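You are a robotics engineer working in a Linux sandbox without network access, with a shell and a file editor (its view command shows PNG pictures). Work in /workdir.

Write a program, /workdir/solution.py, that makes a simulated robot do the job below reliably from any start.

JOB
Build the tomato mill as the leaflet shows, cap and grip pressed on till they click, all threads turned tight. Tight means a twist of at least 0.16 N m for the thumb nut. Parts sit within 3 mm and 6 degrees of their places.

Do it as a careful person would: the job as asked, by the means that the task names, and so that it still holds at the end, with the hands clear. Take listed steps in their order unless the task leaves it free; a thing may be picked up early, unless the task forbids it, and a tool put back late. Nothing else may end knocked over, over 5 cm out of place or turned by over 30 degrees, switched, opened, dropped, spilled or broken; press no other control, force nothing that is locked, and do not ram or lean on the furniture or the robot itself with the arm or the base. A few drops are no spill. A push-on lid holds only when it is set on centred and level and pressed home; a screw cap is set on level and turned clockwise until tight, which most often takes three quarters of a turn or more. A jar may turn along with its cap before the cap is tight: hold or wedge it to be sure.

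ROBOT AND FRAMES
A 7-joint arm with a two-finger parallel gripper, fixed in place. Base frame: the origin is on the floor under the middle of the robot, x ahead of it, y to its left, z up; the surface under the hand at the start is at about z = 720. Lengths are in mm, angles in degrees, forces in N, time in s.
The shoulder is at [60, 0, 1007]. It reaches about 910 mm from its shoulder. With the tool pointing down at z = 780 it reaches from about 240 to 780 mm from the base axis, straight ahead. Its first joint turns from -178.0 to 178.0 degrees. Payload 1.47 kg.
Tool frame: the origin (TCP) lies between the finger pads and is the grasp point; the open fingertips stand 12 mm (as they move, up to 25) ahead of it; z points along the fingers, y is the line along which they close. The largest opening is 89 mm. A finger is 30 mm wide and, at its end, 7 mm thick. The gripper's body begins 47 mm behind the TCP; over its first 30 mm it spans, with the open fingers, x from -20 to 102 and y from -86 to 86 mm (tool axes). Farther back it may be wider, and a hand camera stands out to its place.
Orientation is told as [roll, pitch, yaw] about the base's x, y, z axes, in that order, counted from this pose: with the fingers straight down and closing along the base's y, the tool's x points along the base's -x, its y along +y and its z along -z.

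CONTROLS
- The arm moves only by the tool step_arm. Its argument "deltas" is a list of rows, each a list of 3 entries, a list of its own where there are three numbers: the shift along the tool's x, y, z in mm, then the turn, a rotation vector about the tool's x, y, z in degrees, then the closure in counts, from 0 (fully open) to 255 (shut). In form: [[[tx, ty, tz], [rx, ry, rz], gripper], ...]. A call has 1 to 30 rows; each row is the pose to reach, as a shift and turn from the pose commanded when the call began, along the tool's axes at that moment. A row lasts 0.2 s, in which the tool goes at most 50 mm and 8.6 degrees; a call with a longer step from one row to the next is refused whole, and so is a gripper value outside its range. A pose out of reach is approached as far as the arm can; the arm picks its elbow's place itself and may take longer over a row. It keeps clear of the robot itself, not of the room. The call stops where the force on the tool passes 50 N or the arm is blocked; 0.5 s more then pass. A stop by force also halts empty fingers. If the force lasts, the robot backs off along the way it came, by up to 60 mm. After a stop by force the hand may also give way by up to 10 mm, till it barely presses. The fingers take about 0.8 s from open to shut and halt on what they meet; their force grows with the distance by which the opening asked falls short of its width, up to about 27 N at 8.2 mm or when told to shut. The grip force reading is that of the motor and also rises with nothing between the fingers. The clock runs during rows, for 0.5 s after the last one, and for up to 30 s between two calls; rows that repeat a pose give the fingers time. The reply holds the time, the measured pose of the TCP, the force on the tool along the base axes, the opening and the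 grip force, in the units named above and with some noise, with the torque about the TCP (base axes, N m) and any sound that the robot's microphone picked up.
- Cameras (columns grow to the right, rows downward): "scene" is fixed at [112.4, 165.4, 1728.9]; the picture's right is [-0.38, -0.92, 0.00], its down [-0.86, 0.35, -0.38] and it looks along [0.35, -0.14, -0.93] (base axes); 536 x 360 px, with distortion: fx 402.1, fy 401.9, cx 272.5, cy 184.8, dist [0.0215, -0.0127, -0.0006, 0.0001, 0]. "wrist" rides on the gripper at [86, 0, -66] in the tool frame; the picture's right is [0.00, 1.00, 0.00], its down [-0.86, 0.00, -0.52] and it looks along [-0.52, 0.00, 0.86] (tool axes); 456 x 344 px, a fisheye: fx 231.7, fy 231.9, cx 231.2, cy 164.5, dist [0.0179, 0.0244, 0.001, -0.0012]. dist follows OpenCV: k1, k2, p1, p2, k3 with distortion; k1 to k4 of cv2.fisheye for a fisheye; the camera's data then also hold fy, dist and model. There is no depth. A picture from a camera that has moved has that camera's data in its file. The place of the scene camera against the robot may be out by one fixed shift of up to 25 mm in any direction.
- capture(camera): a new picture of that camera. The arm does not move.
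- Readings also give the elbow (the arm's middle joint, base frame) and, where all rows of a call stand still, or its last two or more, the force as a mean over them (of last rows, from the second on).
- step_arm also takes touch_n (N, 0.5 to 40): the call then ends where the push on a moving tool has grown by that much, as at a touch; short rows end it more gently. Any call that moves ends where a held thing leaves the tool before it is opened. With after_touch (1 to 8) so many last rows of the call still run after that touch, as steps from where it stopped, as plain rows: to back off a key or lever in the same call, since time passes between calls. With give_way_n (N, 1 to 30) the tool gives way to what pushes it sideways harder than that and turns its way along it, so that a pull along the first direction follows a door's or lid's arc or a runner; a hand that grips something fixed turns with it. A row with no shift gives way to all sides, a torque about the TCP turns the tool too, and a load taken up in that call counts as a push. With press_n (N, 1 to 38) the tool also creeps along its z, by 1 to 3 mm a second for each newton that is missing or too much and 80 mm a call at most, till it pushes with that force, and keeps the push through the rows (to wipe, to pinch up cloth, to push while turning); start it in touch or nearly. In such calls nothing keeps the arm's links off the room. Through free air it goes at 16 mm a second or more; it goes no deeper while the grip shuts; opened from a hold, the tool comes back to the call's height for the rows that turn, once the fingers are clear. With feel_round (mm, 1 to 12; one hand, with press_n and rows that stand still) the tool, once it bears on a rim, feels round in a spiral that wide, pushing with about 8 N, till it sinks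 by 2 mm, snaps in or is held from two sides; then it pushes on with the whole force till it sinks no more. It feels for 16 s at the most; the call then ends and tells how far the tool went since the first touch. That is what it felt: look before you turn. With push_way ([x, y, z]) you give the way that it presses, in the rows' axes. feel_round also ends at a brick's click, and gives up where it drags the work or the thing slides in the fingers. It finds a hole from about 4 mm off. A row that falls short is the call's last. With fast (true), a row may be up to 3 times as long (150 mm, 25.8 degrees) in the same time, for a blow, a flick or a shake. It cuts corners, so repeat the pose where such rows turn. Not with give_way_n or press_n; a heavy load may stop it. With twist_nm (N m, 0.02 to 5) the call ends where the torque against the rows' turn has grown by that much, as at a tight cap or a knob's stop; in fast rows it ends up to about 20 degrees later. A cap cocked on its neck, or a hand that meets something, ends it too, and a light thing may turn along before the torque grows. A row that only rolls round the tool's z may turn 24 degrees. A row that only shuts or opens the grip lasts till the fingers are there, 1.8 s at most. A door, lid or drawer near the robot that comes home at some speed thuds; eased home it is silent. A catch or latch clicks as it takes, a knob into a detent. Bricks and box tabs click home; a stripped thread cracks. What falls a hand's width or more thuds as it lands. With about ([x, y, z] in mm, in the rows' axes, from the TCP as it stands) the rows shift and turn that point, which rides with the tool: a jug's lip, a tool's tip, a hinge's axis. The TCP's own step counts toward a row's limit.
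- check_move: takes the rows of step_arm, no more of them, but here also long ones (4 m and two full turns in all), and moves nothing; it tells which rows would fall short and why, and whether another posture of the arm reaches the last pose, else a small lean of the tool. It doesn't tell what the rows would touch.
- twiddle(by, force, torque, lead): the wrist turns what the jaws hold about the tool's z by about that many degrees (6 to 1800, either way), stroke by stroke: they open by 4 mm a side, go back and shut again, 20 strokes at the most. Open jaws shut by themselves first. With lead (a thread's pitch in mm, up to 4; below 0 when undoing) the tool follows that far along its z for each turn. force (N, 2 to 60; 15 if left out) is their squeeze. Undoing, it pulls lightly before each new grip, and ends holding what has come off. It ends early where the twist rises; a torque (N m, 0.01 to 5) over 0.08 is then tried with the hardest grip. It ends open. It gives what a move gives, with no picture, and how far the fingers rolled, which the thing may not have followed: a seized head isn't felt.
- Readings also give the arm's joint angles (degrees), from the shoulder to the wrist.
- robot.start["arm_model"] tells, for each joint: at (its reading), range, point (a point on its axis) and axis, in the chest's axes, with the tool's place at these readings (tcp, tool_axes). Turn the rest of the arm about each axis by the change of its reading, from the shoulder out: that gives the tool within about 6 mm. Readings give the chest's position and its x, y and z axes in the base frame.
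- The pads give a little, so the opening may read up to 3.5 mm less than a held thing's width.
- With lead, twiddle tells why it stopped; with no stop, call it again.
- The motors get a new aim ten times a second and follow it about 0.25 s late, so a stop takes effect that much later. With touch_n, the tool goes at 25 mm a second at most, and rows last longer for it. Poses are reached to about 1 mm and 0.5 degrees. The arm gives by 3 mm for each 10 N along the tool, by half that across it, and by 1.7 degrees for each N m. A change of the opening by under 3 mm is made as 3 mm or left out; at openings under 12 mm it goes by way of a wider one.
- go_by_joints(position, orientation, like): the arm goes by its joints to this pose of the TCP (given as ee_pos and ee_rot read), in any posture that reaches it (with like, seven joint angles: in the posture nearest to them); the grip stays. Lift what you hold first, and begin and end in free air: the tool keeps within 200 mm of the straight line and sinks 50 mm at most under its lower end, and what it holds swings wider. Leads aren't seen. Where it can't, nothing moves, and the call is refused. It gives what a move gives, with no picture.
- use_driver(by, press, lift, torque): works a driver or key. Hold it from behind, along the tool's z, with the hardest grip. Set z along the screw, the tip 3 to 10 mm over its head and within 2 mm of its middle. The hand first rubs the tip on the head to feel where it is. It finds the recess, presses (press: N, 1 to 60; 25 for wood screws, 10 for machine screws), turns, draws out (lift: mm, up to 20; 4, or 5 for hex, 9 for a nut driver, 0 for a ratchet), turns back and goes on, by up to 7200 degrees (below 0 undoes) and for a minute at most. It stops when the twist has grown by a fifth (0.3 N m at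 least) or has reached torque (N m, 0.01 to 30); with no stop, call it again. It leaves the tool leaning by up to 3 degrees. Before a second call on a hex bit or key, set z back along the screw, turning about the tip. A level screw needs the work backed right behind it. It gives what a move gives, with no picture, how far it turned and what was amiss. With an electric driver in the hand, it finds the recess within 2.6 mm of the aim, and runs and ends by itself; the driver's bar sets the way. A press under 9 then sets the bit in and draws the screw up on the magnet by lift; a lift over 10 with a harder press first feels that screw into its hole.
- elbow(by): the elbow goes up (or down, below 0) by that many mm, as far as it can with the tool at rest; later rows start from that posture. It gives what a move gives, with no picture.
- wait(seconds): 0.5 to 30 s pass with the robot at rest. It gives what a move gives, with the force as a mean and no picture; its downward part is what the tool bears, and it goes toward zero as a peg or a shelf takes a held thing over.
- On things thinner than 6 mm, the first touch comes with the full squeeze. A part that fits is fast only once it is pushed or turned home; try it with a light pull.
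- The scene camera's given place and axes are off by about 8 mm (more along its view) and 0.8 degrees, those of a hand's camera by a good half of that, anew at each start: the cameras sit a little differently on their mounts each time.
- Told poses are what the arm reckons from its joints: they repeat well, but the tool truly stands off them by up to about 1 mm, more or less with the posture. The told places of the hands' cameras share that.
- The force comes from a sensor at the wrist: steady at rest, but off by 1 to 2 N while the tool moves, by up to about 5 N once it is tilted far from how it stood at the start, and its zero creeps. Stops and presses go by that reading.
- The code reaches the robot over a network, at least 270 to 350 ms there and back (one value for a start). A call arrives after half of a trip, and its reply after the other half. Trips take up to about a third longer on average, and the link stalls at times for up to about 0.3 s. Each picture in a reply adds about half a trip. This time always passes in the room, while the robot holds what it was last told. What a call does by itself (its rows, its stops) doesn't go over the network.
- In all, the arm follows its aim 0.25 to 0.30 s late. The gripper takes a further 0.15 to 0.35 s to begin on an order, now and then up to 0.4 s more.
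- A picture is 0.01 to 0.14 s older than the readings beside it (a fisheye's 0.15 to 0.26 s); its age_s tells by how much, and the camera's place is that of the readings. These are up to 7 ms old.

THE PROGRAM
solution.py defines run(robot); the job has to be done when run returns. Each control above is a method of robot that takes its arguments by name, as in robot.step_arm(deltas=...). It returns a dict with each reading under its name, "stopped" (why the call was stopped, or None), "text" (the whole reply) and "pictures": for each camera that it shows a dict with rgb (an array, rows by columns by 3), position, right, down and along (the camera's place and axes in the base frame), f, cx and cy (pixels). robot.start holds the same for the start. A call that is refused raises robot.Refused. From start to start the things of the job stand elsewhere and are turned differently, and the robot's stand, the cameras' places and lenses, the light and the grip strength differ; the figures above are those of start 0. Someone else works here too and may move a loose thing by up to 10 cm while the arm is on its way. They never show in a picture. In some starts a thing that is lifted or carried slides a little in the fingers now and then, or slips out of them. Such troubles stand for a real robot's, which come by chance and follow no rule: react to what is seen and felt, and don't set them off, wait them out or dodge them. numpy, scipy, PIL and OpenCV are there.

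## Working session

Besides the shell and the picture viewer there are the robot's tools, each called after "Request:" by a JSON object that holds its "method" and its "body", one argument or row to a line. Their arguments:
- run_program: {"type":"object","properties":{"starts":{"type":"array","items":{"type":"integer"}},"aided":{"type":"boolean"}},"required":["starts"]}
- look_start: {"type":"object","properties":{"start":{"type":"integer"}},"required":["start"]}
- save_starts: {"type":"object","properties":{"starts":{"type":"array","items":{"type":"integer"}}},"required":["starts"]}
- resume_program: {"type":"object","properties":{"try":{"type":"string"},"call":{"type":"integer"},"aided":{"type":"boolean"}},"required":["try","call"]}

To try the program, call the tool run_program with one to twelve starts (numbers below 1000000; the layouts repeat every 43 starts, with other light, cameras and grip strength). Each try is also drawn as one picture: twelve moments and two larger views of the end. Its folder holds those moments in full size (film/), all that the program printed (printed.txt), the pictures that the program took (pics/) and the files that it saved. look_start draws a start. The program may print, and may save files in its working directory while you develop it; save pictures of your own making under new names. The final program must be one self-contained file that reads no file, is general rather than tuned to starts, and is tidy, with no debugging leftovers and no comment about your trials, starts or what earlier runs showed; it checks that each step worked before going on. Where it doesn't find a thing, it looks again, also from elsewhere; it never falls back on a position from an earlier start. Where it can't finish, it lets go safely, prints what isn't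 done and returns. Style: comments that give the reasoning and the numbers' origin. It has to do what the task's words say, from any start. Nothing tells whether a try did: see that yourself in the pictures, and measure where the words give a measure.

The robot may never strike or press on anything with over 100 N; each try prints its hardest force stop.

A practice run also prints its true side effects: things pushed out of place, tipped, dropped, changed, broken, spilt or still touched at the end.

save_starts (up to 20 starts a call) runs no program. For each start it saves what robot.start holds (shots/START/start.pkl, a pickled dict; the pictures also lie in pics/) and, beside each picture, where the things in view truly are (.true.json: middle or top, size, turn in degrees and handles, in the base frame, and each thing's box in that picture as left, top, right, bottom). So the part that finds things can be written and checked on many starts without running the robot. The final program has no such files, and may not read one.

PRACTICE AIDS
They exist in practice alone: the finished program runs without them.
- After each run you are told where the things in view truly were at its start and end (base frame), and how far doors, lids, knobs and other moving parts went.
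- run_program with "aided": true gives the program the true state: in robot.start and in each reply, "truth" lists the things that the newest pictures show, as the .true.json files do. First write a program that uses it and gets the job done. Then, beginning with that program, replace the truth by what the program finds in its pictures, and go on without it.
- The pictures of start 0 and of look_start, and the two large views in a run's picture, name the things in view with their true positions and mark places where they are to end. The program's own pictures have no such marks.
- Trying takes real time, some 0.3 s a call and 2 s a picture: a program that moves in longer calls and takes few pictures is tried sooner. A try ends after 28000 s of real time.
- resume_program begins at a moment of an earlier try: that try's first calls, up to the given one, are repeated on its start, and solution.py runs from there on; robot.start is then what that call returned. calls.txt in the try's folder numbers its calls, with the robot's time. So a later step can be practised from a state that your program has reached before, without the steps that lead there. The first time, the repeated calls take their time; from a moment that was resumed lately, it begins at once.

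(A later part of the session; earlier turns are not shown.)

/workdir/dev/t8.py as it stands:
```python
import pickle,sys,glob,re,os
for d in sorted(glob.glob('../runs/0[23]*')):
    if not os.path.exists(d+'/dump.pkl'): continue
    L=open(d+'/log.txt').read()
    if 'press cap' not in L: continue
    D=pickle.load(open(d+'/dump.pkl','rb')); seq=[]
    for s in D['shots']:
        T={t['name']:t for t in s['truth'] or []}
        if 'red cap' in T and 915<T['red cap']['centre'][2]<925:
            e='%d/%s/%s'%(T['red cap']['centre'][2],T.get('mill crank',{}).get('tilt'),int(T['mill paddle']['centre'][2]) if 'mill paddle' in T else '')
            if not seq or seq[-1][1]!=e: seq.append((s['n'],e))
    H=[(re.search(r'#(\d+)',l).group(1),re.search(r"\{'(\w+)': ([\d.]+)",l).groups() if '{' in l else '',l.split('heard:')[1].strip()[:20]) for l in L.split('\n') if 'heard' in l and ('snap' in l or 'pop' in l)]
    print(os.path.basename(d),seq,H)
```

Request:
{"method": "run_program", "body": {
  "starts": [245,246,247,249,250,252,253,255,256,257,234,254],
  "aided": true
}}

```text
start 245: the program ran to its end; ended at 1443 s after 487 calls; force stops 0; side effects: none; picture: runs/033_start245/film.png
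truly, at the start (base frame, mm): mill stand middle [205.0, 444.0, 808.0], turned -109.0 degrees; catch bowl middle [156.0, 685.0, 755.0], turned -45.0 degrees; red hopper middle [-7.0, 615.0, 762.0], turned -45.0 degrees; sieve disc middle [41.0, 774.0, 741.0], turned -41.0 degrees; mill paddle middle [560.0, 207.0, 792.0], turned 157.0 degrees; press weight middle [504.0, 312.0, 738.0], turned -73.0 degrees; orange sleeve middle [514.0, 381.0, 740.0], turned 9.0 degrees; orange sleeve middle [363.0, 289.0, 740.0], turned 26.0 degrees; bridge bar middle [350.0, 228.0, 735.0], turned 137.0 degrees; flanged bush middle [409.0, 301.0, 740.0], turned 116.0 degrees; mill crank middle [440.0, 251.0, 747.0], turned 15.0 degrees; thumb nut middle [455.0, 461.0, 732.0], turned -98.0 degrees; thumb nut middle [622.0, 269.0, 737.0], turned -135.0 degrees; red cap middle [446.0, 141.0, 738.0], turned 128.0 degrees; wooden grip middle [381.0, 344.0, 741.0], turned -58.0 degrees; mill parts board middle [456.0, 258.0, 733.0], turned -45.0 degrees
truly, at the end (base frame, mm): mill stand middle [205.0, 444.0, 808.0], turned -109.0 degrees; red hopper middle [204.0, 444.0, 820.0], turned -109.0 degrees; sieve disc middle [205.0, 445.0, 802.0], turned -133.0 degrees; mill paddle middle [204.0, 445.0, 856.0], turned -107.0 degrees; press weight middle [205.0, 446.0, 836.0], turned -29.0 degrees; bridge bar middle [205.0, 445.0, 878.0], turned -109.0 degrees; flanged bush middle [205.0, 445.0, 884.0], turned 90.0 degrees; mill crank middle [194.0, 418.0, 912.0], turned -109.0 degrees; thumb nut middle [234.0, 531.0, 890.0], turned 142.0 degrees; thumb nut middle [175.0, 357.0, 890.0], turned 97.0 degrees; red cap middle [204.0, 445.0, 918.0], turned -179.0 degrees; wooden grip middle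 [185.0, 390.0, 922.0], turned 37.0 degrees; mill parts board middle [456.0, 258.0, 733.0], turned -45.0 degrees; hopper board middle [46.0, 668.0, 725.0], turned -45.0 degrees
The mill is built.

start 246: the program ran to its end; ended at 1461 s after 479 calls; force stops 0; side effects: none; picture: runs/033_start246/film.png
truly, at the start (base frame, mm): mill stand middle [340.0, 351.0, 808.0], turned 33.0 degrees; catch bowl middle [303.0, 613.0, 755.0], turned -121.0 degrees; red hopper middle [120.0, 549.0, 762.0], turned 151.0 degrees; sieve disc middle [200.0, 737.0, 741.0], turned -131.0 degrees; mill paddle middle [561.0, 81.0, 792.0], turned -36.0 degrees; press weight middle [496.0, 266.0, 738.0], turned 127.0 degrees; orange sleeve middle [477.0, 315.0, 740.0], turned 178.0 degrees; orange sleeve middle [525.0, 226.0, 740.0], turned -33.0 degrees; bridge bar middle [431.0, 92.0, 735.0], turned -45.0 degrees; flanged bush middle [664.0, 230.0, 740.0], turned 113.0 degrees; mill crank middle [427.0, 217.0, 747.0], turned -74.0 degrees; thumb nut middle [533.0, 339.0, 737.0], turned 160.0 degrees; thumb nut middle [693.0, 198.0, 737.0], turned -135.0 degrees; red cap middle [501.0, 193.0, 738.0], turned -106.0 degrees; wooden grip middle [602.0, 218.0, 741.0], turned 76.0 degrees; hopper board middle [176.0, 588.0, 725.0], turned -32.0 degrees
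truly, at the end (base frame, mm): mill stand middle [340.0, 351.0, 808.0], turned 33.0 degrees; red hopper middle [339.0, 350.0, 820.0], turned 34.0 degrees; sieve disc middle [340.0, 351.0, 802.0], turned 51.0 degrees; mill paddle middle [340.0, 351.0, 856.0], turned -144.0 degrees; press weight middle [339.0, 351.0, 836.0], turned -174.0 degrees; bridge bar middle [340.0, 351.0, 878.0], turned 34.0 degrees; flanged bush middle [340.0, 351.0, 884.0], turned -167.0 degrees; mill crank middle [315.0, 335.0, 912.0], turned -147.0 degrees; thumb nut middle [263.0, 300.0, 890.0], turned 20.0 degrees; thumb nut middle [417.0, 401.0, 890.0], turned 83.0 degrees; red cap middle [340.0, 351.0, 918.0], turned -73.0 degrees; wooden grip middle [291.0, 319.0, 922.0], turned -147.0 degrees; mill parts board middle [527.0, 187.0, 733.0], turned -45.0 degrees; hopper board middle [176.0, 588.0, 725.0], turned -32.0 degrees
The mill is built.

start 247: the program ran to its end; ended at 1403 s after 475 calls; force stops 0; side effects: none; picture: runs/033_start247/film.png
truly, at the start (base frame, mm): mill stand middle [459.0, 4.0, 808.0], turned -91.0 degrees; catch bowl middle [524.0, 224.0, 755.0], turned -90.0 degrees; red hopper middle [358.0, 237.0, 762.0], turned -89.0 degrees; sieve disc middle [533.0, 370.0, 741.0], turned -90.0 degrees; mill paddle middle [445.0, -374.0, 792.0], turned -93.0 degrees; press weight middle [485.0, -271.0, 738.0], turned -93.0 degrees; orange sleeve middle [348.0, -397.0, 740.0], turned -63.0 degrees; orange sleeve middle [535.0, -227.0, 740.0], turned 155.0 degrees; bridge bar middle [309.0, -287.0, 735.0], turned -93.0 degrees; flanged bush middle [366.0, -337.0, 740.0], turned -99.0 degrees; mill crank middle [402.0, -246.0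, 747.0], turned -40.0 degrees; thumb nut middle [504.0, -152.0, 730.0], turned 108.0 degrees; thumb nut middle [547.0, -353.0, 737.0], turned -80.0 degrees; red cap middle [570.0, -173.0, 738.0], turned 180.0 degrees; wooden grip middle [289.0, -122.0, 731.0], turned 112.0 degrees; hopper board middle [434.0, 290.0, 725.0], turned -90.0 degrees
truly, at the end (base frame, mm): mill stand middle [459.0, 3.0, 808.0], turned -91.0 degrees; catch bowl middle [458.0, 4.0, 757.0], turned -31.0 degrees; red hopper middle [458.0, 3.0, 820.0], turned -91.0 degrees; sieve disc middle [459.0, 3.0, 802.0], turned -136.0 degrees; mill paddle middle [459.0, 3.0, 856.0], turned -89.0 degrees; press weight middle [459.0, 3.0, 836.0], turned -63.0 degrees; bridge bar middle [459.0, 3.0, 878.0], turned 89.0 degrees; flanged bush middle [459.0, 3.0, 884.0], turned -55.0 degrees; mill crank middle [458.0, -26.0, 911.0], turned -91.0 degrees; thumb nut middle [460.0, 95.0, 890.0], turned 109.0 degrees; thumb nut middle [457.0, -89.0, 890.0], turned 128.0 degrees; red cap middle [459.0, 3.0, 918.0], turned -128.0 degrees; wooden grip middle [458.0, -56.0, 922.0], turned 142.0 degrees; mill leaflet middle [728.0, -166.0, 853.0], turned -88.0 degrees; mill parts board middle [444.0, -294.0, 733.0], turned -93.0 degrees
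The mill is built.

start 249: the program ran to its end; ended at 1444 s after 474 calls; force stops 0; side effects: none; picture: runs/033_start249/film.png
truly, at the start (base frame, mm): mill stand middle [378.0, 321.0, 808.0], turned 31.0 degrees; catch bowl middle [336.0, 619.0, 755.0], turned -60.0 degrees; red hopper middle [143.0, 459.0, 762.0], turned -76.0 degrees; sieve disc middle [182.0, 691.0, 741.0], turned -39.0 degrees; mill paddle middle [622.0, 99.0, 792.0], turned -45.0 degrees; press weight middle [372.0, 125.0, 738.0], turned -43.0 degrees; orange sleeve middle [440.0, 163.0, 740.0], turned 53.0 degrees; orange sleeve middle [646.0, 282.0, 740.0], turned 121.0 degrees; bridge bar middle [468.0, 10.0, 733.0], turned 138.0 degrees; flanged bush middle [622.0, 223.0, 740.0], turned -44.0 degrees; mill crank middle [508.0, 121.0, 747.0], turned -45.0 degrees; thumb nut middle [614.0, 316.0, 737.0], turned 25.0 degrees; thumb nut middle [689.0, 207.0, 737.0], turned -43.0 degrees; red cap middle [521.0, 53.0, 738.0], turned 7.0 degrees; wooden grip middle [517.0, 171.0, 741.0], turned -91.0 degrees; mill parts board middle [562.0, 152.0, 733.0], turned -45.0 degrees
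truly, at the end (base frame, mm): mill stand middle [378.0, 321.0, 808.0], turned 31.0 degrees; red hopper middle [379.0, 321.0, 820.0], turned -149.0 degrees; sieve disc middle [379.0, 322.0, 802.0], turned -53.0 degrees; mill paddle middle [379.0, 323.0, 856.0], turned -148.0 degrees; press weight middle [379.0, 323.0, 836.0], turned -118.0 degrees; bridge bar middle [379.0, 322.0, 878.0], turned -149.0 degrees; flanged bush middle [379.0, 322.0, 884.0], turned -23.0 degrees; mill crank middle [353.0, 308.0, 912.0], turned -150.0 degrees; thumb nut middle [457.0, 368.0, 890.0], turned -126.0 degrees; thumb nut middle [299.0, 274.0, 890.0], turned 178.0 degrees; red cap middle [379.0, 323.0, 918.0], turned 42.0 degrees; wooden grip middle [328.0, 293.0, 922.0], turned 137.0 degrees; mill parts board middle [562.0, 152.0, 733.0], turned -45.0 degrees; hopper board middle [183.0, 563.0, 725.0], turned -39.0 degrees
The mill is built.

start 250: the program ran to its end; ended at 1414 s after 458 calls; force stops 0; side effects: none; picture: runs/033_start250/film.png
truly, at the start (base frame, mm): mill stand middle [415.0, -70.0, 808.0], turned 171.0 degrees; catch bowl middle [517.0, 115.0, 755.0], turned 79.0 degrees; red hopper middle [337.0, 257.0, 762.0], turned -91.0 degrees; sieve disc middle [606.0, 289.0, 739.0], turned 86.0 degrees; mill paddle middle [436.0, -420.0, 792.0], turned -96.0 degrees; press weight middle [489.0, -274.0, 738.0], turned 160.0 degrees; orange sleeve middle [526.0, -218.0, 740.0], turned 81.0 degrees; orange sleeve middle [523.0, -340.0, 740.0], turned 58.0 degrees; bridge bar middle [304.0, -327.0, 735.0], turned -96.0 degrees; flanged bush middle [574.0, -335.0, 740.0], turned 64.0 degrees; mill crank middle [353.0, -352.0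, 747.0], turned -103.0 degrees; thumb nut middle [574.0, -241.0, 737.0], turned 174.0 degrees; thumb nut middle [515.0, -396.0, 737.0], turned -135.0 degrees; red cap middle [430.0, -321.0, 738.0], turned -158.0 degrees; wooden grip middle [394.0, -205.0, 741.0], turned -107.0 degrees; mill parts board middle [439.0, -340.0, 733.0], turned -96.0 degrees
truly, at the end (base frame, mm): mill stand middle [415.0, -70.0, 808.0], turned 171.0 degrees; red hopper middle [415.0, -70.0, 820.0], turned 171.0 degrees; sieve disc middle [416.0, -71.0, 802.0], turned 17.0 degrees; mill paddle middle [415.0, -71.0, 856.0], turned 174.0 degrees; press weight middle [415.0, -71.0, 836.0], turned 176.0 degrees; bridge bar middle [415.0, -71.0, 878.0], turned -9.0 degrees; flanged bush middle [415.0, -71.0, 884.0], turned 82.0 degrees; mill crank middle [386.0, -67.0, 911.0], turned 172.0 degrees; thumb nut middle [505.0, -85.0, 890.0], turned 14.0 degrees; thumb nut middle [324.0, -56.0, 890.0], turned 80.0 degrees; red cap middle [415.0, -71.0, 918.0], turned -115.0 degrees; wooden grip middle [357.0, -63.0, 922.0], turned -25.0 degrees; mill parts board middle [439.0, -340.0, 733.0], turned -96.0 degrees; hopper board middle [434.0, 227.0, 725.0], turned -91.0 degrees
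The mill is built.

start 252: the program ran to its end; ended at 1595 s after 539 calls; force stops 0; side effects: none; picture: runs/033_start252/film.png
truly, at the start (base frame, mm): mill stand middle [370.0, 341.0, 808.0], turned 73.0 degrees; catch bowl middle [332.0, 623.0, 753.0], turned -143.0 degrees; red hopper middle [96.0, 471.0, 762.0], turned -116.0 degrees; sieve disc middle [161.0, 672.0, 741.0], turned -44.0 degrees; mill paddle middle [689.0, 132.0, 792.0], turned -31.0 degrees; press weight middle [576.0, 216.0, 738.0], turned -123.0 degrees; orange sleeve middle [646.0, 207.0, 740.0], turned 40.0 degrees; orange sleeve middle [626.0, 300.0, 740.0], turned -25.0 degrees; bridge bar middle [467.0, 57.0, 735.0], turned -45.0 degrees; flanged bush middle [544.0, 146.0, 740.0], turned 179.0 degrees; mill crank middle [508.0, 121.0, 747.0], turned -45.0 degrees; thumb nut middle [571.0, 320.0, 737.0], turned -135.0 degrees; thumb nut middle [578.0, 16.0, 737.0], turned -49.0 degrees; red cap middle [549.0, 286.0, 738.0], turned -50.0 degrees; wooden grip middle [467.0, 233.0, 741.0], turned 119.0 degrees; mill parts board middle [562.0, 152.0, 733.0], turned -45.0 degrees
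truly, at the end (base frame, mm): mill stand middle [370.0, 341.0, 808.0], turned 73.0 degrees; red hopper middle [371.0, 342.0, 820.0], turned -107.0 degrees; sieve disc middle [372.0, 343.0, 802.0], turned -77.0 degrees; mill paddle middle [371.0, 343.0, 856.0], turned -109.0 degrees; press weight middle [372.0, 343.0, 836.0], turned -54.0 degrees; bridge bar middle [370.0, 342.0, 878.0], turned 73.0 degrees; flanged bush middle [371.0, 343.0, 884.0], turned -157.0 degrees; mill crank middle [363.0, 314.0, 912.0], turned -106.0 degrees; thumb nut middle [343.0, 253.0, 890.0], turned 64.0 degrees; thumb nut middle [398.0, 429.0, 890.0], turned -161.0 degrees; red cap middle [371.0, 343.0, 918.0], turned -37.0 degrees; wooden grip middle [355.0, 286.0, 922.0], turned -127.0 degrees; mill parts board middle [563.0, 152.0, 733.0], turned -45.0 degrees
The mill is built.

start 253: the program ran to its end; ended at 1468 s after 500 calls; force stops 0; side effects: none; picture: runs/033_start253/film.png
truly, at the start (base frame, mm): mill stand middle [477.0, -44.0, 808.0], turned -92.0 degrees; catch bowl middle [580.0, 199.0, 755.0], turned -89.0 degrees; red hopper middle [399.0, 249.0, 762.0], turned 103.0 degrees; sieve disc middle [548.0, 322.0, 741.0], turned -87.0 degrees; mill paddle middle [490.0, -438.0, 792.0], turned 100.0 degrees; press weight middle [480.0, -345.0, 738.0], turned -67.0 degrees; orange sleeve middle [602.0, -437.0, 740.0], turned 40.0 degrees; orange sleeve middle [598.0, -293.0, 740.0], turned -122.0 degrees; bridge bar middle [285.0, -367.0, 731.0], turned 90.0 degrees; flanged bush middle [395.0, -310.0, 740.0], turned 69.0 degrees; mill crank middle [463.0, -222.0, 747.0], turned 93.0 degrees; thumb nut middle [588.0, -195.0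, 730.0], turned 7.0 degrees; thumb nut middle [376.0, -418.0, 737.0], turned -141.0 degrees; red cap middle [540.0, -248.0, 738.0], turned 166.0 degrees; wooden grip middle [326.0, -162.0, 731.0], turned -133.0 degrees; mill parts board middle [455.0, -340.0, 733.0], turned -90.0 degrees
truly, at the end (base frame, mm): mill stand middle [477.0, -44.0, 808.0], turned -92.0 degrees; catch bowl middle [477.0, -44.0, 757.0], turned -32.0 degrees; red hopper middle [477.0, -45.0, 820.0], turned 88.0 degrees; sieve disc middle [478.0, -44.0, 802.0], turned -120.0 degrees; mill paddle middle [478.0, -44.0, 856.0], turned 86.0 degrees; press weight middle [477.0, -44.0, 836.0], turned -14.0 degrees; bridge bar middle [477.0, -45.0, 878.0], turned 88.0 degrees; flanged bush middle [477.0, -44.0, 884.0], turned 106.0 degrees; mill crank middle [478.0, -15.0, 911.0], turned 88.0 degrees; thumb nut middle [480.0, 48.0, 890.0], turned -61.0 degrees; thumb nut middle [473.0, -136.0, 890.0], turned 84.0 degrees; red cap middle [478.0, -44.0, 918.0], turned -172.0 degrees; wooden grip middle [479.0, 15.0, 922.0], turned -147.0 degrees; hopper board middle [453.0, 236.0, 725.0], turned -87.0 degrees
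The mill is built.

start 255: the program ran to its end; ended at 1480 s after 497 calls; force stops 0; side effects: none; picture: runs/033_start255/film.png
truly, at the start (base frame, mm): mill stand middle [393.0, 324.0, 808.0], turned -12.0 degrees; catch bowl middle [333.0, 579.0, 755.0], turned -45.0 degrees; red hopper middle [170.0, 509.0, 762.0], turned -45.0 degrees; sieve disc middle [237.0, 689.0, 741.0], turned -45.0 degrees; mill paddle middle [692.0, 66.0, 792.0], turned -45.0 degrees; press weight middle [659.0, 180.0, 738.0], turned 128.0 degrees; orange sleeve middle [758.0, 171.0, 740.0], turned -45.0 degrees; orange sleeve middle [699.0, 271.0, 740.0], turned -117.0 degrees; bridge bar middle [537.0, 24.0, 735.0], turned -45.0 degrees; flanged bush middle [581.0, 173.0, 740.0], turned -179.0 degrees; mill crank middle [564.0, 74.0, 747.0], turned -54.0 degrees; thumb nut middle [655.0, 289.0, 737.0], turned 38.0 degrees; thumb nut middle [723.0, 199.0, 737.0], turned 78.0 degrees; red cap middle [678.0, 237.0, 738.0], turned -91.0 degrees; wooden grip middle [451.0, 123.0, 741.0], turned 49.0 degrees; hopper board middle [223.0, 562.0, 725.0], turned -45.0 degrees
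truly, at the end (base frame, mm): mill stand middle [393.0, 323.0, 808.0], turned -12.0 degrees; catch bowl middle [395.0, 322.0, 757.0], turned -104.0 degrees; red hopper middle [394.0, 323.0, 820.0], turned 168.0 degrees; sieve disc middle [394.0, 324.0, 802.0], turned -72.0 degrees; mill paddle middle [394.0, 323.0, 856.0], turned 166.0 degrees; press weight middle [394.0, 323.0, 836.0], turned -174.0 degrees; bridge bar middle [394.0, 324.0, 878.0], turned -12.0 degrees; flanged bush middle [394.0, 323.0, 884.0], turned -153.0 degrees; mill crank middle [365.0, 329.0, 911.0], turned 169.0 degrees; thumb nut middle [304.0, 343.0, 890.0], turned -114.0 degrees; thumb nut middle [483.0, 304.0, 890.0], turned -77.0 degrees; red cap middle [394.0, 323.0, 918.0], turned -63.0 degrees; wooden grip middle [336.0, 335.0, 922.0], turned -99.0 degrees; hopper board middle [223.0, 562.0, 725.0], turned -45.0 degrees
The mill is built.

start 256: the program ran to its end; ended at 1764 s after 597 calls; force stops 0; side effects: none; picture: runs/033_start256/film.png
truly, at the start (base frame, mm): mill stand middle [371.0, 368.0, 808.0], turned -44.0 degrees; catch bowl middle [283.0, 571.0, 755.0], turned 137.0 degrees; red hopper middle [116.0, 469.0, 762.0], turned 117.0 degrees; sieve disc middle [173.0, 704.0, 741.0], turned -44.0 degrees; mill paddle middle [622.0, 99.0, 792.0], turned -45.0 degrees; press weight middle [582.0, 176.0, 738.0], turned 156.0 degrees; orange sleeve middle [699.0, 237.0, 740.0], turned 150.0 degrees; orange sleeve middle [391.0, 193.0, 729.0], turned 47.0 degrees; bridge bar middle [467.0, 57.0, 735.0], turned -45.0 degrees; flanged bush middle [580.0, 248.0, 740.0], turned -143.0 degrees; mill crank middle [508.0, 121.0, 747.0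], turned -45.0 degrees; thumb nut middle [452.0, 224.0, 737.0], turned 13.0 degrees; thumb nut middle [728.0, 163.0, 737.0], turned -135.0 degrees; red cap middle [549.0, 221.0, 738.0], turned -55.0 degrees; wooden grip middle [494.0, 203.0, 741.0], turned 123.0 degrees; mill parts board middle [562.0, 152.0, 733.0], turned -45.0 degrees
truly, at the end (base frame, mm): mill stand middle [371.0, 368.0, 808.0], turned -44.0 degrees; catch bowl middle [371.0, 369.0, 757.0], turned -164.0 degrees; red hopper middle [371.0, 368.0, 820.0], turned 136.0 degrees; sieve disc middle [372.0, 369.0, 802.0], turned -73.0 degrees; mill paddle middle [371.0, 369.0, 856.0], turned -44.0 degrees; press weight middle [372.0, 369.0, 836.0], turned -148.0 degrees; orange sleeve middle [437.0, 303.0, 863.0], turned -158.0 degrees; bridge bar middle [371.0, 368.0, 878.0], turned 136.0 degrees; flanged bush middle [372.0, 369.0, 884.0], turned -116.0 degrees; mill crank middle [392.0, 348.0, 912.0], turned -47.0 degrees; thumb nut middle [305.0, 432.0, 890.0], turned -157.0 degrees; thumb nut middle [437.0, 304.0, 890.0], turned 87.0 degrees; red cap middle [371.0, 369.0, 918.0], turned -37.0 degrees; wooden grip middle [412.0, 326.0, 922.0], turned 46.0 degrees; mill parts board middle [562.0, 152.0, 733.0], turned -45.0 degrees; mill leaflet middle [715.0, 461.0, 853.0], turned -54.0 degrees
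The mill is built.

start 257: the program ran to its end; ended at 1474 s after 495 calls; force stops 0; side effects: none; picture: runs/033_start257/film.png
truly, at the start (base frame, mm): mill stand middle [485.0, 0.0, 808.0], turned -90.0 degrees; catch bowl middle [580.0, 205.0, 755.0], turned 176.0 degrees; red hopper middle [434.0, 295.0, 762.0], turned -90.0 degrees; sieve disc middle [609.0, 375.0, 741.0], turned -90.0 degrees; mill paddle middle [460.0, -370.0, 792.0], turned -90.0 degrees; press weight middle [470.0, -241.0, 738.0], turned 140.0 degrees; orange sleeve middle [376.0, -348.0, 740.0], turned -53.0 degrees; orange sleeve middle [389.0, -127.0, 729.0], turned -178.0 degrees; bridge bar middle [299.0, -157.0, 735.0], turned 81.0 degrees; flanged bush middle [535.0, -360.0, 740.0], turned -79.0 degrees; mill crank middle [395.0, -274.0, 747.0], turned -90.0 degrees; thumb nut middle [604.0, -161.0, 737.0], turned -90.0 degrees; thumb nut middle [580.0, -400.0, 737.0], turned 180.0 degrees; red cap middle [524.0, -160.0, 738.0], turned -166.0 degrees; wooden grip middle [371.0, -197.0, 741.0], turned -173.0 degrees; mill parts board middle [455.0, -290.0, 733.0], turned -90.0 degrees
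truly, at the end (base frame, mm): mill stand middle [485.0, 0.0, 808.0], turned -90.0 degrees; red hopper middle [485.0, 0.0, 820.0], turned -90.0 degrees; sieve disc middle [486.0, 0.0, 802.0], turned -120.0 degrees; mill paddle middle [486.0, -1.0, 856.0], turned 89.0 degrees; press weight middle [486.0, 0.0, 836.0], turned 171.0 degrees; bridge bar middle [485.0, 0.0, 878.0], turned 90.0 degrees; flanged bush middle [485.0, 0.0, 884.0], turned -51.0 degrees; mill crank middle [485.0, 29.0, 912.0], turned 91.0 degrees; thumb nut middle [485.0, 92.0, 890.0], turned 128.0 degrees; thumb nut middle [485.0, -92.0, 890.0], turned 26.0 degrees; red cap middle [486.0, -1.0, 918.0], turned -175.0 degrees; wooden grip middle [484.0, 58.0, 922.0], turned -25.0 degrees; hopper board middle [509.0, 295.0, 725.0], turned -90.0 degrees; mill leaflet middle [783.0, -129.0, 853.0], turned -86.0 degrees
The mill is built.

start 234: the program ran to its end; ended at 1583 s after 545 calls; force stops 0; side effects: none; picture: runs/033_start234/film.png
truly, at the start (base frame, mm): mill stand middle [485.0, 100.0, 808.0], turned -90.0 degrees; catch bowl middle [611.0, 309.0, 755.0], turned -31.0 degrees; red hopper middle [379.0, 392.0, 762.0], turned 21.0 degrees; sieve disc middle [624.0, 476.0, 741.0], turned -179.0 degrees; mill paddle middle [464.0, -290.0, 792.0], turned -85.0 degrees; press weight middle [490.0, -182.0, 738.0], turned -85.0 degrees; orange sleeve middle [558.0, -196.0, 740.0], turned 25.0 degrees; orange sleeve middle [599.0, -112.0, 740.0], turned 4.0 degrees; bridge bar middle [311.0, -169.0, 735.0], turned 108.0 degrees; flanged bush middle [606.0, -297.0, 740.0], turned 166.0 degrees; mill crank middle [405.0, -190.0, 747.0], turned 175.0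 degrees; thumb nut middle [487.0, -62.0, 732.0], turned 10.0 degrees; thumb nut middle [539.0, -253.0, 737.0], turned 101.0 degrees; red cap middle [598.0, -76.0, 738.0], turned -118.0 degrees; wooden grip middle [543.0, -24.0, 731.0], turned -76.0 degrees; mill leaflet middle [769.0, -42.0, 853.0], turned -99.0 degrees
truly, at the end (base frame, mm): mill stand middle [485.0, 100.0, 808.0], turned -90.0 degrees; catch bowl middle [484.0, 99.0, 757.0], turned 11.0 degrees; red hopper middle [485.0, 100.0, 820.0], turned 90.0 degrees; sieve disc middle [486.0, 100.0, 802.0], turned 15.0 degrees; mill paddle middle [486.0, 99.0, 856.0], turned -88.0 degrees; press weight middle [486.0, 100.0, 836.0], turned -21.0 degrees; orange sleeve middle [485.0, 7.0, 863.0], turned 44.0 degrees; orange sleeve middle [486.0, 192.0, 863.0], turned 90.0 degrees; bridge bar middle [485.0, 99.0, 878.0], turned -90.0 degrees; flanged bush middle [485.0, 99.0, 884.0], turned -160.0 degrees; mill crank middle [485.0, 70.0, 911.0], turned -90.0 degrees; thumb nut middle [485.0, 192.0, 890.0], turned 111.0 degrees; thumb nut middle [485.0, 8.0, 890.0], turned -39.0 degrees; red cap middle [486.0, 99.0, 918.0], turned -131.0 degrees; wooden grip middle [485.0, 40.0, 922.0], turned 67.0 degrees; mill leaflet middle [769.0, -42.0, 853.0], turned -99.0 degrees
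The mill is built.

start 254: the program ran to its end; ended at 1533 s after 520 calls; force stops 0; side effects: none; picture: runs/033_start254/film.png
truly, at the start (base frame, mm): mill stand middle [405.0, 404.0, 808.0], turned -51.0 degrees; catch bowl middle [303.0, 628.0, 755.0], turned -43.0 degrees; red hopper middle [144.0, 539.0, 762.0], turned -42.0 degrees; sieve disc middle [201.0, 722.0, 741.0], turned -42.0 degrees; mill paddle middle [658.0, 134.0, 792.0], turned -45.0 degrees; press weight middle [554.0, 219.0, 738.0], turned -33.0 degrees; orange sleeve middle [650.0, 238.0, 740.0], turned -101.0 degrees; orange sleeve middle [590.0, 173.0, 740.0], turned 131.0 degrees; bridge bar middle [502.0, 92.0, 735.0], turned -45.0 degrees; flanged bush middle [554.0, 320.0, 740.0], turned 108.0 degrees; mill crank middle [584.0, 95.0, 747.0], turned 120.0 degrees; thumb nut middle [465.0, 266.0, 734.0], turned -137.0 degrees; thumb nut middle [740.0, 180.0, 737.0], turned -21.0 degrees; red cap middle [617.0, 309.0, 738.0], turned -54.0 degrees; wooden grip middle [474.0, 183.0, 741.0], turned 49.0 degrees; hopper board middle [194.0, 595.0, 725.0], turned -42.0 degrees
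truly, at the end (base frame, mm): mill stand middle [405.0, 404.0, 808.0], turned -51.0 degrees; red hopper middle [405.0, 404.0, 820.0], turned -51.0 degrees; sieve disc middle [406.0, 405.0, 802.0], turned 47.0 degrees; mill paddle middle [405.0, 404.0, 856.0], turned -49.0 degrees; press weight middle [405.0, 405.0, 836.0], turned 18.0 degrees; bridge bar middle [405.0, 404.0, 878.0], turned 129.0 degrees; flanged bush middle [405.0, 404.0, 884.0], turned 129.0 degrees; mill crank middle [423.0, 381.0, 911.0], turned -51.0 degrees; thumb nut middle [347.0, 475.0, 890.0], turned 76.0 degrees; thumb nut middle [462.0, 332.0, 890.0], turned -176.0 degrees; red cap middle [405.0, 405.0, 918.0], turned -20.0 degrees; wooden grip middle [442.0, 358.0, 922.0], turned -142.0 degrees; mill parts board middle [597.0, 188.0, 733.0], turned -45.0 degrees; mill leaflet middle [742.0, 576.0, 853.0], turned -45.0 degrees
The mill is built.
```

```bash
cd /workdir/dev; python s1.py 033 | sed 's/FINISHED.*||/||/; s/swing -\?[0-9.]*;//g' | cut -c1-520; python t8.py | grep 033_ | cut -c1-200
```

```text
033_start234 #110 (r3: SLIP; #335 the nut has turned in the hand; #346 set_down tilt 25; #460 the grip has turned in the hand; #467 set_down tilt 15; #512  #538  || The mill is built.
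033_start245 #26 the bowl has been moved; #309 (SLIPw the measured one; #456  #480  || The mill is built.
033_start246 #405 set_down tilt 0; #446  #472  || The mill is built.
033_start247 #311 set_down tilt 0; #442  #468  || The mill is built.
033_start249 #338 set_down tilt 0; #441  #467  || The mill is built.
033_start250 #55   REF; #426  #450  || The mill is built.
033_start252 #402 set_down tilt 15; #415 the fingers did not close on the grip; #431 the fingers did not close on the grip; #459 the grip has turned in the hand; #466 set_down tilt 15; #504  #532  || The mill is built.
033_start253 #309 set_down tilt 0; #428 set_down tilt 0; #465  #493  || The mill is built.
033_start254 #314   REF; #325 set_down tilt 25; #435   REF; #446 set_down tilt 0; #485  #511  || The mill is built.
033_start255 #25 the bowl has been moved; #425 set_down tilt 0; #464  #490  || The mill is built.
033_start256 #205 the sleeve has turned in the hand; #212 set_down tilt 25; #316 set_down tilt 0; #329 heard: thud; #329 (SLIPw the measured one; #484 the grip has turned in the hand; #494 set_down tilt 90; #507 (SLIPw the measured one; #562  #590  || The mill is built.
033_start257 #201 set_down tilt 0; #424 set_down tilt 0; #460  #488  || The mill is built.
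033_start234 [(427, '919/4/856'), (439, '918/3/856')] [('434', ('press_n', '14'), 'snap'), ('519', '', 'snap')]
033_start245 [(399, '919/4/856'), (410, '918/3/856')] [('405', ('press_n', '10'), 'snap'), ('461', '', 'snap')]
033_start246 [(371, '919/4/856'), (382, '918/3/856')] [('377', ('press_n', '10'), 'snap'), ('453', '', 'snap')]
033_start247 [(390, '919/4/856'), (401, '918/3/856')] [('396', ('press_n', '10'), 'snap'), ('448', '', 'snap')]
033_start249 [(387, '919/4/856'), (398, '918/3/856')] [('393', ('press_n', '10'), 'snap'), ('448', '', 'snap')]
033_start250 [(369, '919/4/856'), (380, '918/3/856')] [('375', ('press_n', '10'), 'snap'), ('431', '', 'snap')]
033_start252 [(371, '919/4/856'), (382, '918/3/856')] [('377', ('press_n', '10'), 'snap'), ('511', '', 'snap')]
033_start253 [(396, '919/4/856'), (407, '918/3/856')] [('402', ('press_n', '10'), 'snap'), ('472', '', 'snap')]
033_start254 [(406, '919/4/856'), (418, '918/3/856')] [('413', ('press_n', '14'), 'snap'), ('492', '', 'snap')]
033_start255 [(389, '919/4/856'), (401, '918/3/856')] [('396', ('press_n', '14'), 'snap'), ('471', '', 'snap')]
033_start256 [(453, '919/4/856'), (465, '918/3/856')] [('460', ('press_n', '14'), 'snap'), ('569', '', 'snap')]
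033_start257 [(392, '919/4/856'), (403, '918/3/856')] [('398', ('press_n', '10'), 'snap'), ('467', '', 'snap')]
```

```bash
cd /workdir/runs; show(){ awk -v a="#$2" -v b="#$3" '$1==a{f=1} f{print} $1==b{exit}' $1/log.txt | grep -v ' go_b ' | sed 's/ q \[[^]]*\]//; s/ T \[[^]]*\]//' | cut -c1-170; }; show 033_start252 383 478 | grep -v "step[0-9]*  p"
```

```text
  #384 picture 101
see_mill d [-0.22 0.12 -0.05] sc 0.65 stand [370.4 341.5 808.3] tilt 0.0 yaw 72.7 err [0.4 0.5 0.3] true tilt 0 yaw 73 (1.0s)
inspect True off [-0.3 -0.5 0.3] sc 0.58 cap [371.7 343.2 918.6] tilt 0.0 yaw -137.3 err [0.7 0.2 0.6] true tilt 0 yaw -37 (1.5s)
do === cap call 384 mark 13 t 1187 (12.0s)
  #387 picture 102
  #389 picture 103
locate grip [472.9 236.0 742.5] tilt 89.9 yaw 116.3 err [0.9 0.0 1.5] true tilt 90 yaw 30 sc [0.61 0.69] (2.7s)
plan NONE (0.4s)
plan NONE (2.0s)
plan NONE (7.5s)
plan NONE (2.4s)
plan NONE (7.8s)
plan NONE (3.4s)
plan lean -60 cost 5.5 tool [-20.9 0.0 34.6] open 30 goal [548.8 202.2 732.8] tilt 15 (3.9s)
  #392 picture 104
  #394 1234s step12 {'touch_n': 5} p [473.1 246.1 764.5] F [0.3 1.7 -1.5] w 30.0  
  #398 picture 105
see_in_hand d [1.30 0.25 1.28] rot [0.0 0.0 -0.0] sc 0.64 grip [544.9 205.7 777.2] tilt 14.8 yaw 140.0 err [-0.1 0.7 -1.8] true tilt 32 yaw -23 (0.5s)
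  #399 1247s step24 {'touch_n': 3} p [557.7 195.1 772.3] F [3.0 -1.3 1.0] w 21.5  
set_down tilt 15 (1.0s)
  #404 picture 106
  #406 picture 107
locate grip [532.3 218.1 741.5] tilt 89.0 yaw 148.5 err [0.3 0.1 0.5] true tilt 90 yaw 47 sc [0.69 0.60] (3.9s)
plan NONE (0.3s)
plan NONE (1.5s)
plan lean 60 cost 7.6 tool [26.1 0.0 30.6] open 30 goal [545.1 205.4 730.0] tilt 0 (6.7s)
  #411 picture 108
  #413 1281s step12 {'touch_n': 5} p [538.1 231.1 766.1] F [0.7 1.8 -2.2] w 30.8  
TROUBLE the fingers did not close on the grip
  #416 1286s wait {'seconds': 0.5} p [540.2 234.4 772.7] F [0.4 2.1 -2.3] w 30.0  
  #417 1289s step9 {'touch_n': 12} p [542.4 244.1 789.6] F [0.2 2.1 -2.3] w 30.0  
  #418 1292s step9 {'touch_n': 12} p [544.4 254.1 807.4] F [0.8 2.1 -1.7] w 30.0  
  #419 1294s step9 {'touch_n': 12} p [545.6 263.5 823.6] F [0.3 1.9 -2.4] w 30.0  
  #421 picture 109
  #423 picture 110
locate grip [528.7 213.1 741.1] tilt 89.0 yaw 163.8 err [-0.3 0.1 0.1] true tilt 90 yaw -122 sc [0.60 0.72] (2.6s)
plan NONE (0.3s)
plan NONE (1.5s)
plan lean 60 cost 7.6 tool [26.1 0.0 30.6] open 30 goal [545.1 205.4 730.0] tilt 0 (7.3s)
  #427 picture 111
  #429 1325s step12 {'touch_n': 5} p [518.1 204.3 766.9] F [0.2 0.9 0.5] w 30.0  
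TROUBLE the fingers did not close on the grip
  #432 1330s wait {'seconds': 0.5} p [519.0 204.8 772.5] F [0.4 1.0 0.5] w 30.0  
  #433 1333s step9 {'touch_n': 12} p [508.5 199.9 783.8] F [0.3 1.2 0.3] w 30.0  
  #434 1336s step9 {'touch_n': 12} p [499.4 195.2 800.9] F [0.4 1.1 0.3] w 30.0  
  #435 1338s step9 {'touch_n': 12} p [490.8 191.0 818.7] F [0.4 1.2 0.4] w 30.0  
  #436 1341s step9 {'touch_n': 12} p [481.1 186.4 835.0] F [0.4 0.9 0.4] w 30.0  
  #437 1344s step9 {'touch_n': 12} p [473.0 182.0 852.5] F [0.7 0.9 0.4] w 30.0  
  #438 1346s step9 {'touch_n': 12} p [463.5 177.8 870.0] F [0.5 0.7 0.4] w 30.0  
  #439 1349s step9 {'touch_n': 12} p [454.7 173.2 887.3] F [0.2 1.1 0.2] w 30.0  
  #443 picture 112
  #445 picture 113
locate grip [536.2 218.9 741.5] tilt 89.3 yaw 121.2 err [0.2 -0.1 0.5] true tilt 90 yaw 46 sc [0.73 0.66] (5.6s)
plan NONE (0.4s)
plan NONE (1.7s)
plan NONE (7.0s)
plan NONE (2.0s)
plan lean 60 cost 6.9 tool [24.3 0.0 23.8] open 37 goal [545.1 205.4 734.0] tilt 0 (7.8s)
  #450 picture 114
  #452 1394s step13 {'touch_n': 5} p [538.0 217.0 765.9] F [0.1 1.6 -1.2] w 36.8  
  #459 picture 115
see_in_hand d [0.24 -0.02 -1.04] rot [0.0 -15.6 0.0] sc 0.79 grip [544.8 205.1 781.5] tilt 15.5 yaw -160.2 err [-0.2 -0.9 0.5] true tilt 17 yaw -151 (0.7s)
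TROUBLE the grip has turned in the hand
  #460 1408s wait {'seconds': 0.5} p [522.6 197.1 785.9] F [0.3 2.0 1.0] w 21.5  
  #462 picture 116
see_in_hand d [0.04 -0.01 -0.03] rot [0.0 0.0 0.0] sc 0.79 grip [544.6 205.2 783.0] tilt 15.1 yaw -160.1 err [-0.4 -0.8 1.0] true tilt 16 yaw -151 (0.6s)
  #463 1416s step25 {'touch_n': 3} p [522.6 197.2 757.0] F [0.2 2.0 0.9] w 21.5  
set_down tilt 15 (0.7s)
  #471 picture 117
  #473 picture 118
locate grip [538.3 204.8 749.8] tilt 0.0 yaw -161.2 err [0.3 -0.2 0.8] true tilt 0 yaw -151 sc [0.50 0.52] (8.0s)
plan lean 0 cost 0.6 tool [0.0 0.0 32.2] open 37 goal [353.5 285.9 902.5] tilt 4 (2.0s)
  #476 picture 119
  #478 1451s step12 {'touch_n': 5} p [538.3 205.0 762.7] F [0.2 0.7 -0.9] w 36.8  
```

```bash
cd /workdir/runs; show(){ awk -v a="#$2" -v b="#$3" '$1==a{f=1} f{print} $1==b{exit}' $1/log.txt | grep -v ' go_b ' | sed 's/ q \[[^]]*\]//; s/ T \[[^]]*\]//' | cut -c1-170; }; show 033_start252 412 415;  show 033_start252 428 431; echo; grep -h -B12 "did not close on the grip" 031_start20/log.txt | grep -v go_b | sed 's/ q \[[^]]*\]//; s/ T \[[^]]*\]//' | cut -c1-170; echo; grep -h -B12 "did not close on the sieve" 031_start24/log.txt | grep -v go_b| sed 's/ q \[[^]]*\]//; s/ T \[[^]]*\]//' | cut -c1-170; echo; show 031_start17 268 310 | grep -v "step[0-9]*  p"
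```

```text
  #412 1278s step1  p [541.6 245.8 792.9] F [0.3 2.3 -2.3] w 30.8  
  #413 1281s step12 {'touch_n': 5} p [538.1 231.1 766.1] F [0.7 1.8 -2.2] w 30.8  
  #414 1283s step1  p [540.2 234.3 772.6] F [0.8 2.2 -1.3] w 0.0 STOP stopped in row 1: the held thing left the tool; the commanded pose is now the measured one 
  #415 1285s step1  p [540.2 234.4 772.6] F [0.3 2.0 -2.2] w 30.0  
  #428 1322s step1  p [504.4 197.6 792.2] F [0.5 1.1 0.2] w 30.0  
  #429 1325s step12 {'touch_n': 5} p [518.1 204.3 766.9] F [0.2 0.9 0.5] w 30.0  
  #430 1327s step1  p [519.3 204.9 773.0] F [-1.9 -1.3 11.6] w 0.0  
  #431 1329s step1  p [519.0 204.9 772.5] F [0.3 0.8 0.5] w 30.0  

plan NONE (0.5s)
plan NONE (1.9s)
plan lean 60 cost 7.6 tool [26.1 0.0 30.6] open 30 goal [562.8 222.9 730.0] tilt 0 (8.2s)
  #390 1267s step1  p [597.5 261.7 814.3] F [0.2 0.8 0.9] w 30.4  
  #391 1269s step1  p [596.9 261.2 839.4] F [0.0 0.4 0.9] w 30.4  
  #393 1272s step1  p [631.9 244.4 808.6] F [0.8 1.2 0.9] w 30.4  
  #394 picture 103
  #395 1274s step1  p [623.6 248.0 792.4] F [1.1 1.1 0.5] w 30.4  
  #396 1277s step12 {'touch_n': 5} p [608.8 254.6 765.9] F [0.6 1.2 0.6] w 30.4  
  #397 1279s step1  p [612.2 254.3 772.7] F [0.4 1.0 1.4] w 0.0 STOP stopped in row 1: the held thing left the tool; the commanded pose is now the measured one 
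  #398 1281s step1  p [612.1 254.4 772.7] F [0.4 1.2 0.5] w 30.1  
TROUBLE the fingers did not close on the grip

  #78 picture 23
locate sieve [95.9 748.3 742.1] tilt 0.0 yaw 121.1 err [-0.1 -0.7 1.1] true tilt 0 yaw 47 sc [0.69 0.68] (1.7s)
plan lean -15 cost 2.1 tool [-4.9 0.0 32.2] open 27 goal [337.2 450.5 791.0] tilt 0 (2.9s)
  #79 198s step1  p [94.0 723.6 841.8] F [-0.2 -0.3 0.5] w 27.2  
  #82 picture 24
  #83 206s step1  p [105.6 740.2 792.1] F [0.0 -0.3 0.4] w 27.2  
  #84 210s step12 {'touch_n': 5} p [99.2 744.9 762.4] F [0.1 -0.3 0.6] w 27.2  
  #85 212s step1  p [99.3 745.0 762.0] F [0.1 -0.2 0.4] w 0.0  
  #86 214s step1  p [99.3 745.1 762.1] F [0.0 -0.2 0.4] w 26.8  
TROUBLE the fingers did not close on the sieve

  #269 picture 73
  #271 661s step13 {'touch_n': 5} p [546.8 -451.6 758.4] F [0.1 -0.2 0.6] w 42.9  
TROUBLE a move was stopped (the held thing left the tool; the commanded pose is now the measured one)
  #275 668s wait {'seconds': 0.5} p [545.5 -331.2 893.5] F [-0.1 0.0 0.4] w 0.0  
  #277 picture 74
  #279 picture 75
locate nut [440.3 -302.4 738.6] tilt 0.0 yaw 0.3 err [0.3 -0.4 1.6] true tilt 0 yaw -24 sc [0.60 0.58] (8.8s)
plan lean 0 cost 1.1 tool [0.0 0.0 28.5] open 43 goal [446.1 -145.5 883.0] tilt 0 (2.1s)
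  #282 picture 76
  #284 693s step12 {'touch_n': 5} p [441.6 -302.5 779.1] F [0.4 0.9 2.0] w 42.9 STOP stopped in row 8: touch 
TROUBLE the fingers met something on their way to the nut
  #285 695s wait {'seconds': 0.5} p [440.6 -302.7 779.0] F [1.1 0.6 2.9] w 42.9  
  #287 picture 77
  #289 picture 78
locate nut [440.5 -302.1 738.6] tilt 0.0 yaw -24.6 err [0.5 -0.1 1.6] true tilt 0 yaw -24 sc [0.59 0.60] (7.7s)
plan lean 0 cost 1.1 tool [0.0 0.0 28.5] open 43 goal [446.1 -145.5 883.0] tilt 0 (1.9s)
  #292 picture 79
  #294 717s step12 {'touch_n': 5} p [441.2 -302.3 780.2] F [0.2 0.1 1.5] w 42.9 STOP stopped in row 6: touch 
TROUBLE the fingers met something on their way to the nut
  #295 718s wait {'seconds': 0.5} p [441.2 -302.2 780.2] F [-0.1 -0.1 0.7] w 42.9  
  #297 picture 80
  #299 picture 81
locate nut [439.9 -302.5 738.2] tilt 0.0 yaw -14.5 err [-0.1 -0.5 1.2] true tilt 0 yaw -24 sc [0.62 0.62] (7.8s)
plan lean 0 cost 1.1 tool [0.0 0.0 28.5] open 43 goal [446.1 -145.5 883.0] tilt 0 (1.8s)
  #302 picture 82
  #304 743s step12 {'touch_n': 5} p [440.0 -302.4 758.1] F [-0.2 0.1 0.6] w 42.9  
  #308 picture 83
see_in_hand d [-0.00 0.35 -0.20] rot [-0.0 -0.0 -0.0] sc 0.84 nut [445.7 -145.6 932.1] tilt 0.1 yaw 94.1 err [-0.3 0.4 0.1] true tilt 1 yaw -134 (0.6s)
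see_mill d [0.08 0.19 0.02] sc 0.53 stand [447.9 -53.3 808.2] tilt 0.0 yaw 89.0 err [-0.1 0.7 0.2] true tilt 0 yaw 89 (3.1s)
  #310 picture 84
```

```bash
cd /workdir/runs; for d in 027_* 028_* 029_* 031_* 033_*; do echo -n "$d: "; awk '/^do === cap/{f=1} f&&/^plan lean/{printf "[L%s c%s %s %s %s o%s t%s] ",$3,$5,$7,$8,$9,$11,$17} f&&/^locate grip/{printf "loc(t%d) ",$7} f&&/^TROUBLE/{printf "T:%s ",substr($0,13,22)} /^tap /{exit}' $d/log.txt | tr -d '\n' | cut -c1-330; echo; done
```

```text
027_start10: loc(t116) [L-105 c8.0 [-20.9 0.0 16.9] o37 t90] loc(t89) [L-30 c3.9 [-17.9 0.0 31.4] o37 t4] 

027_start11: loc(t89) [L-30 c3.9 [-17.9 0.0 31.4] o30 t3] 

027_start12: loc(t90) [L60 c5.5 [20.9 0.0 34.6] o37 t0] loc(t0) [L0 c0.6 [0.0 0.0 32.2] o37 t5] 

027_start14: loc(t90) [L60 c5.5 [20.9 0.0 34.6] o37 t0] T:grip has turned in the loc(t0) [L0 c0.6 [0.0 0.0 32.2] o37 t3] 

027_start27: 
027_start36: loc(t89) [L60 c7.6 [26.1 0.0 30.6] o37 t0] loc(t0) [L0 c0.6 [0.0 0.0 32.2] o37 t4] 

027_start39: loc(t89) [L60 c5.5 [20.9 0.0 34.6] o37 t0] T:lear way T:lear way T:lear way T:lear way T:lear way T:lear way T:lear way T:lear way T:lear way T:lear way T:lear way T:lear way T:lear way T:lear way T:lear way T:lear way 

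027_start5: loc(t90) [L60 c5.5 [20.9 0.0 34.6] o37 t0] loc(t0) [L0 c0.6 [0.0 0.0 32.2] o37 t4] 

027_start6: 
027_start7: loc(t89) [L60 c5.5 [20.9 0.0 34.6] o30 t0] T:grip has turned in the loc(t0) [L0 c0.6 [0.0 0.0 32.2] o37 t4] 

027_start8: 
027_start9: loc(t89) [L-30 c3.9 [-17.9 0.0 31.4] o37 t3] 

028_start0: loc(t89) [L-45 c5.0 [-21.3 0.0 35.3] o37 t0] loc(t0) [L0 c0.6 [0.0 0.0 32.2] o37 t2] 

028_start15: loc(t88) [L-30 c3.9 [-17.9 0.0 31.4] o37 t4] 

028_start16: 
028_start17: loc(t90) [L-30 c3.5 [-16.4 0.0 28.8] o37 t3] T:ve was stopped (stoppe loc(t43) loc(t43) loc(t91) loc(t51) T:grip is not to be foun loc(t90) loc(t97) loc(t58) loc(t63) T:grip is not to be foun loc(t43) loc(t49) loc(t34) loc(t70) T:grip is not to be foun loc(t42) loc(t90) loc(t27) loc(t45) T:grip is not to be foun loc(t32) loc(t38

028_start18: loc(t89) [L60 c5.5 [20.9 0.0 34.6] o37 t0] loc(t0) [L0 c0.6 [0.0 0.0 32.2] o37 t4] 

028_start19: loc(t90) [L60 c7.6 [26.1 0.0 30.6] o30 t0] T:grip has turned in the loc(t0) [L0 c0.6 [0.0 0.0 32.2] o37 t2] 

028_start2: loc(t89) [L60 c5.5 [20.9 0.0 34.6] o37 t0] loc(t0) [L0 c0.6 [0.0 0.0 32.2] o37 t4] 

028_start27: 
028_start3: loc(t89) [L-30 c3.9 [-17.9 0.0 31.4] o37 t4] 

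028_start39: loc(t90) [L60 c5.5 [20.9 0.0 34.6] o37 t0] loc(t0) [L0 c0.6 [0.0 0.0 32.2] o37 t3] 

028_start6: loc(t90) [L-30 c3.9 [-17.9 0.0 31.4] o37 t4] 

028_start8: 
029_start16: loc(t0) [L0 c0.6 [0.0 0.0 32.2] o37 t4] 

029_start27: 
031_start17: loc(t90) [L-30 c3.5 [-16.4 0.0 28.8] o37 t3] 

031_start20: loc(t89) [L60 c7.6 [26.1 0.0 30.6] o30 t0] T:fingers did not close  loc(t90) [L60 c6.9 [24.3 0.0 23.8] o37 t0] T:grip has turned in the loc(t0) [L0 c0.6 [0.0 0.0 32.2] o37 t4] 

031_start21: loc(t90) [L60 c6.3 [23.9 0.0 29.4] o37 t0] loc(t0) [L0 c0.6 [0.0 0.0 32.2] o37 t2] 

031_start23: loc(t89) [L60 c7.6 [26.1 0.0 30.6] o37 t0] loc(t0) [L0 c0.6 [0.0 0.0 32.2] o37 t4] 

031_start24: loc(t89) [L60 c4.9 [16.6 0.0 32.1] o37 t0] T:grip has turned in the loc(t0) [L0 c0.6 [0.0 0.0 32.2] o37 t4] 

031_start25: loc(t90) [L-30 c3.9 [-17.9 0.0 31.4] o37 t4] 

031_start26: loc(t90) [L-45 c5.0 [-21.3 0.0 35.3] o37 t0] loc(t0) [L0 c0.6 [0.0 0.0 32.2] o37 t3] 

031_start27: loc(t89) [L60 c5.8 [21.8 0.0 28.1] o37 t0] loc(t0) [L0 c0.6 [0.0 0.0 32.2] o37 t4] 

031_start28: loc(t89) [L-30 c5.3 [-21.6 0.0 37.9] o37 t4] 

031_start29: loc(t89) [L60 c7.6 [26.1 0.0 30.6] o37 t0] loc(t0) [L0 c0.6 [0.0 0.0 32.2] o37 t4] 

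031_start4: loc(t87) [L-30 c5.3 [-21.6 0.0 37.9] o30 t5] 

031_start8: loc(t89) [L-30 c3.5 [-16.4 0.0 28.8] o37 t4] 

033_start234: loc(t89) [L60 c7.6 [26.1 0.0 30.6] o30 t0] T:grip has turned in the loc(t0) [L0 c0.6 [0.0 0.0 32.2] o37 t4] 

033_start245: loc(t89) [L-30 c3.9 [-17.9 0.0 31.4] o37 t4] 

033_start246: loc(t90) [L60 c5.5 [20.9 0.0 34.6] o37 t0] loc(t0) [L0 c0.6 [0.0 0.0 32.2] o37 t4] 

033_start247: loc(t88) [L-30 c5.3 [-21.6 0.0 37.9] o30 t4] 

033_start249: loc(t88) [L-30 c3.9 [-17.9 0.0 31.4] o37 t4] 

033_start250: loc(t87) [L-30 c3.9 [-17.9 0.0 31.4] o37 t3] 

033_start252: loc(t89) [L-60 c5.5 [-20.9 0.0 34.6] o30 t15] loc(t89) [L60 c7.6 [26.1 0.0 30.6] o30 t0] T:fingers did not close  loc(t89) [L60 c7.6 [26.1 0.0 30.6] o30 t0] T:fingers did not close  loc(t89) [L60 c6.9 [24.3 0.0 23.8] o37 t0] T:grip has turned in the loc(t0) [L0 c0.6 [0.0 0.0 32.2] o37 t4] 

033_start253: loc(t89) [L60 c5.5 [20.9 0.0 34.6] o37 t0] loc(t0) [L0 c0.6 [0.0 0.0 32.2] o37 t3] 

033_start254: loc(t90) [L60 c5.5 [20.9 0.0 34.6] o37 t0] loc(t0) [L0 c0.6 [0.0 0.0 32.2] o37 t4] 

033_start255: loc(t90) [L60 c5.5 [20.9 0.0 34.6] o37 t0] loc(t0) [L0 c0.6 [0.0 0.0 32.2] o37 t4] 

033_start256: loc(t90) [L-60 c7.6 [-26.1 0.0 30.6] o30 t15] T:grip has turned in the loc(t89) [L60 c5.5 [20.9 0.0 34.6] o37 t0] T:ve was stopped (the he loc(t89) [L-30 c5.3 [-21.6 0.0 37.9] o30 t4] 

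033_start257: loc(t91) [L60 c5.5 [20.9 0.0 34.6] o37 t0] loc(t0) [L0 c0.6 [0.0 0.0 32.2] o37 t3] 
```

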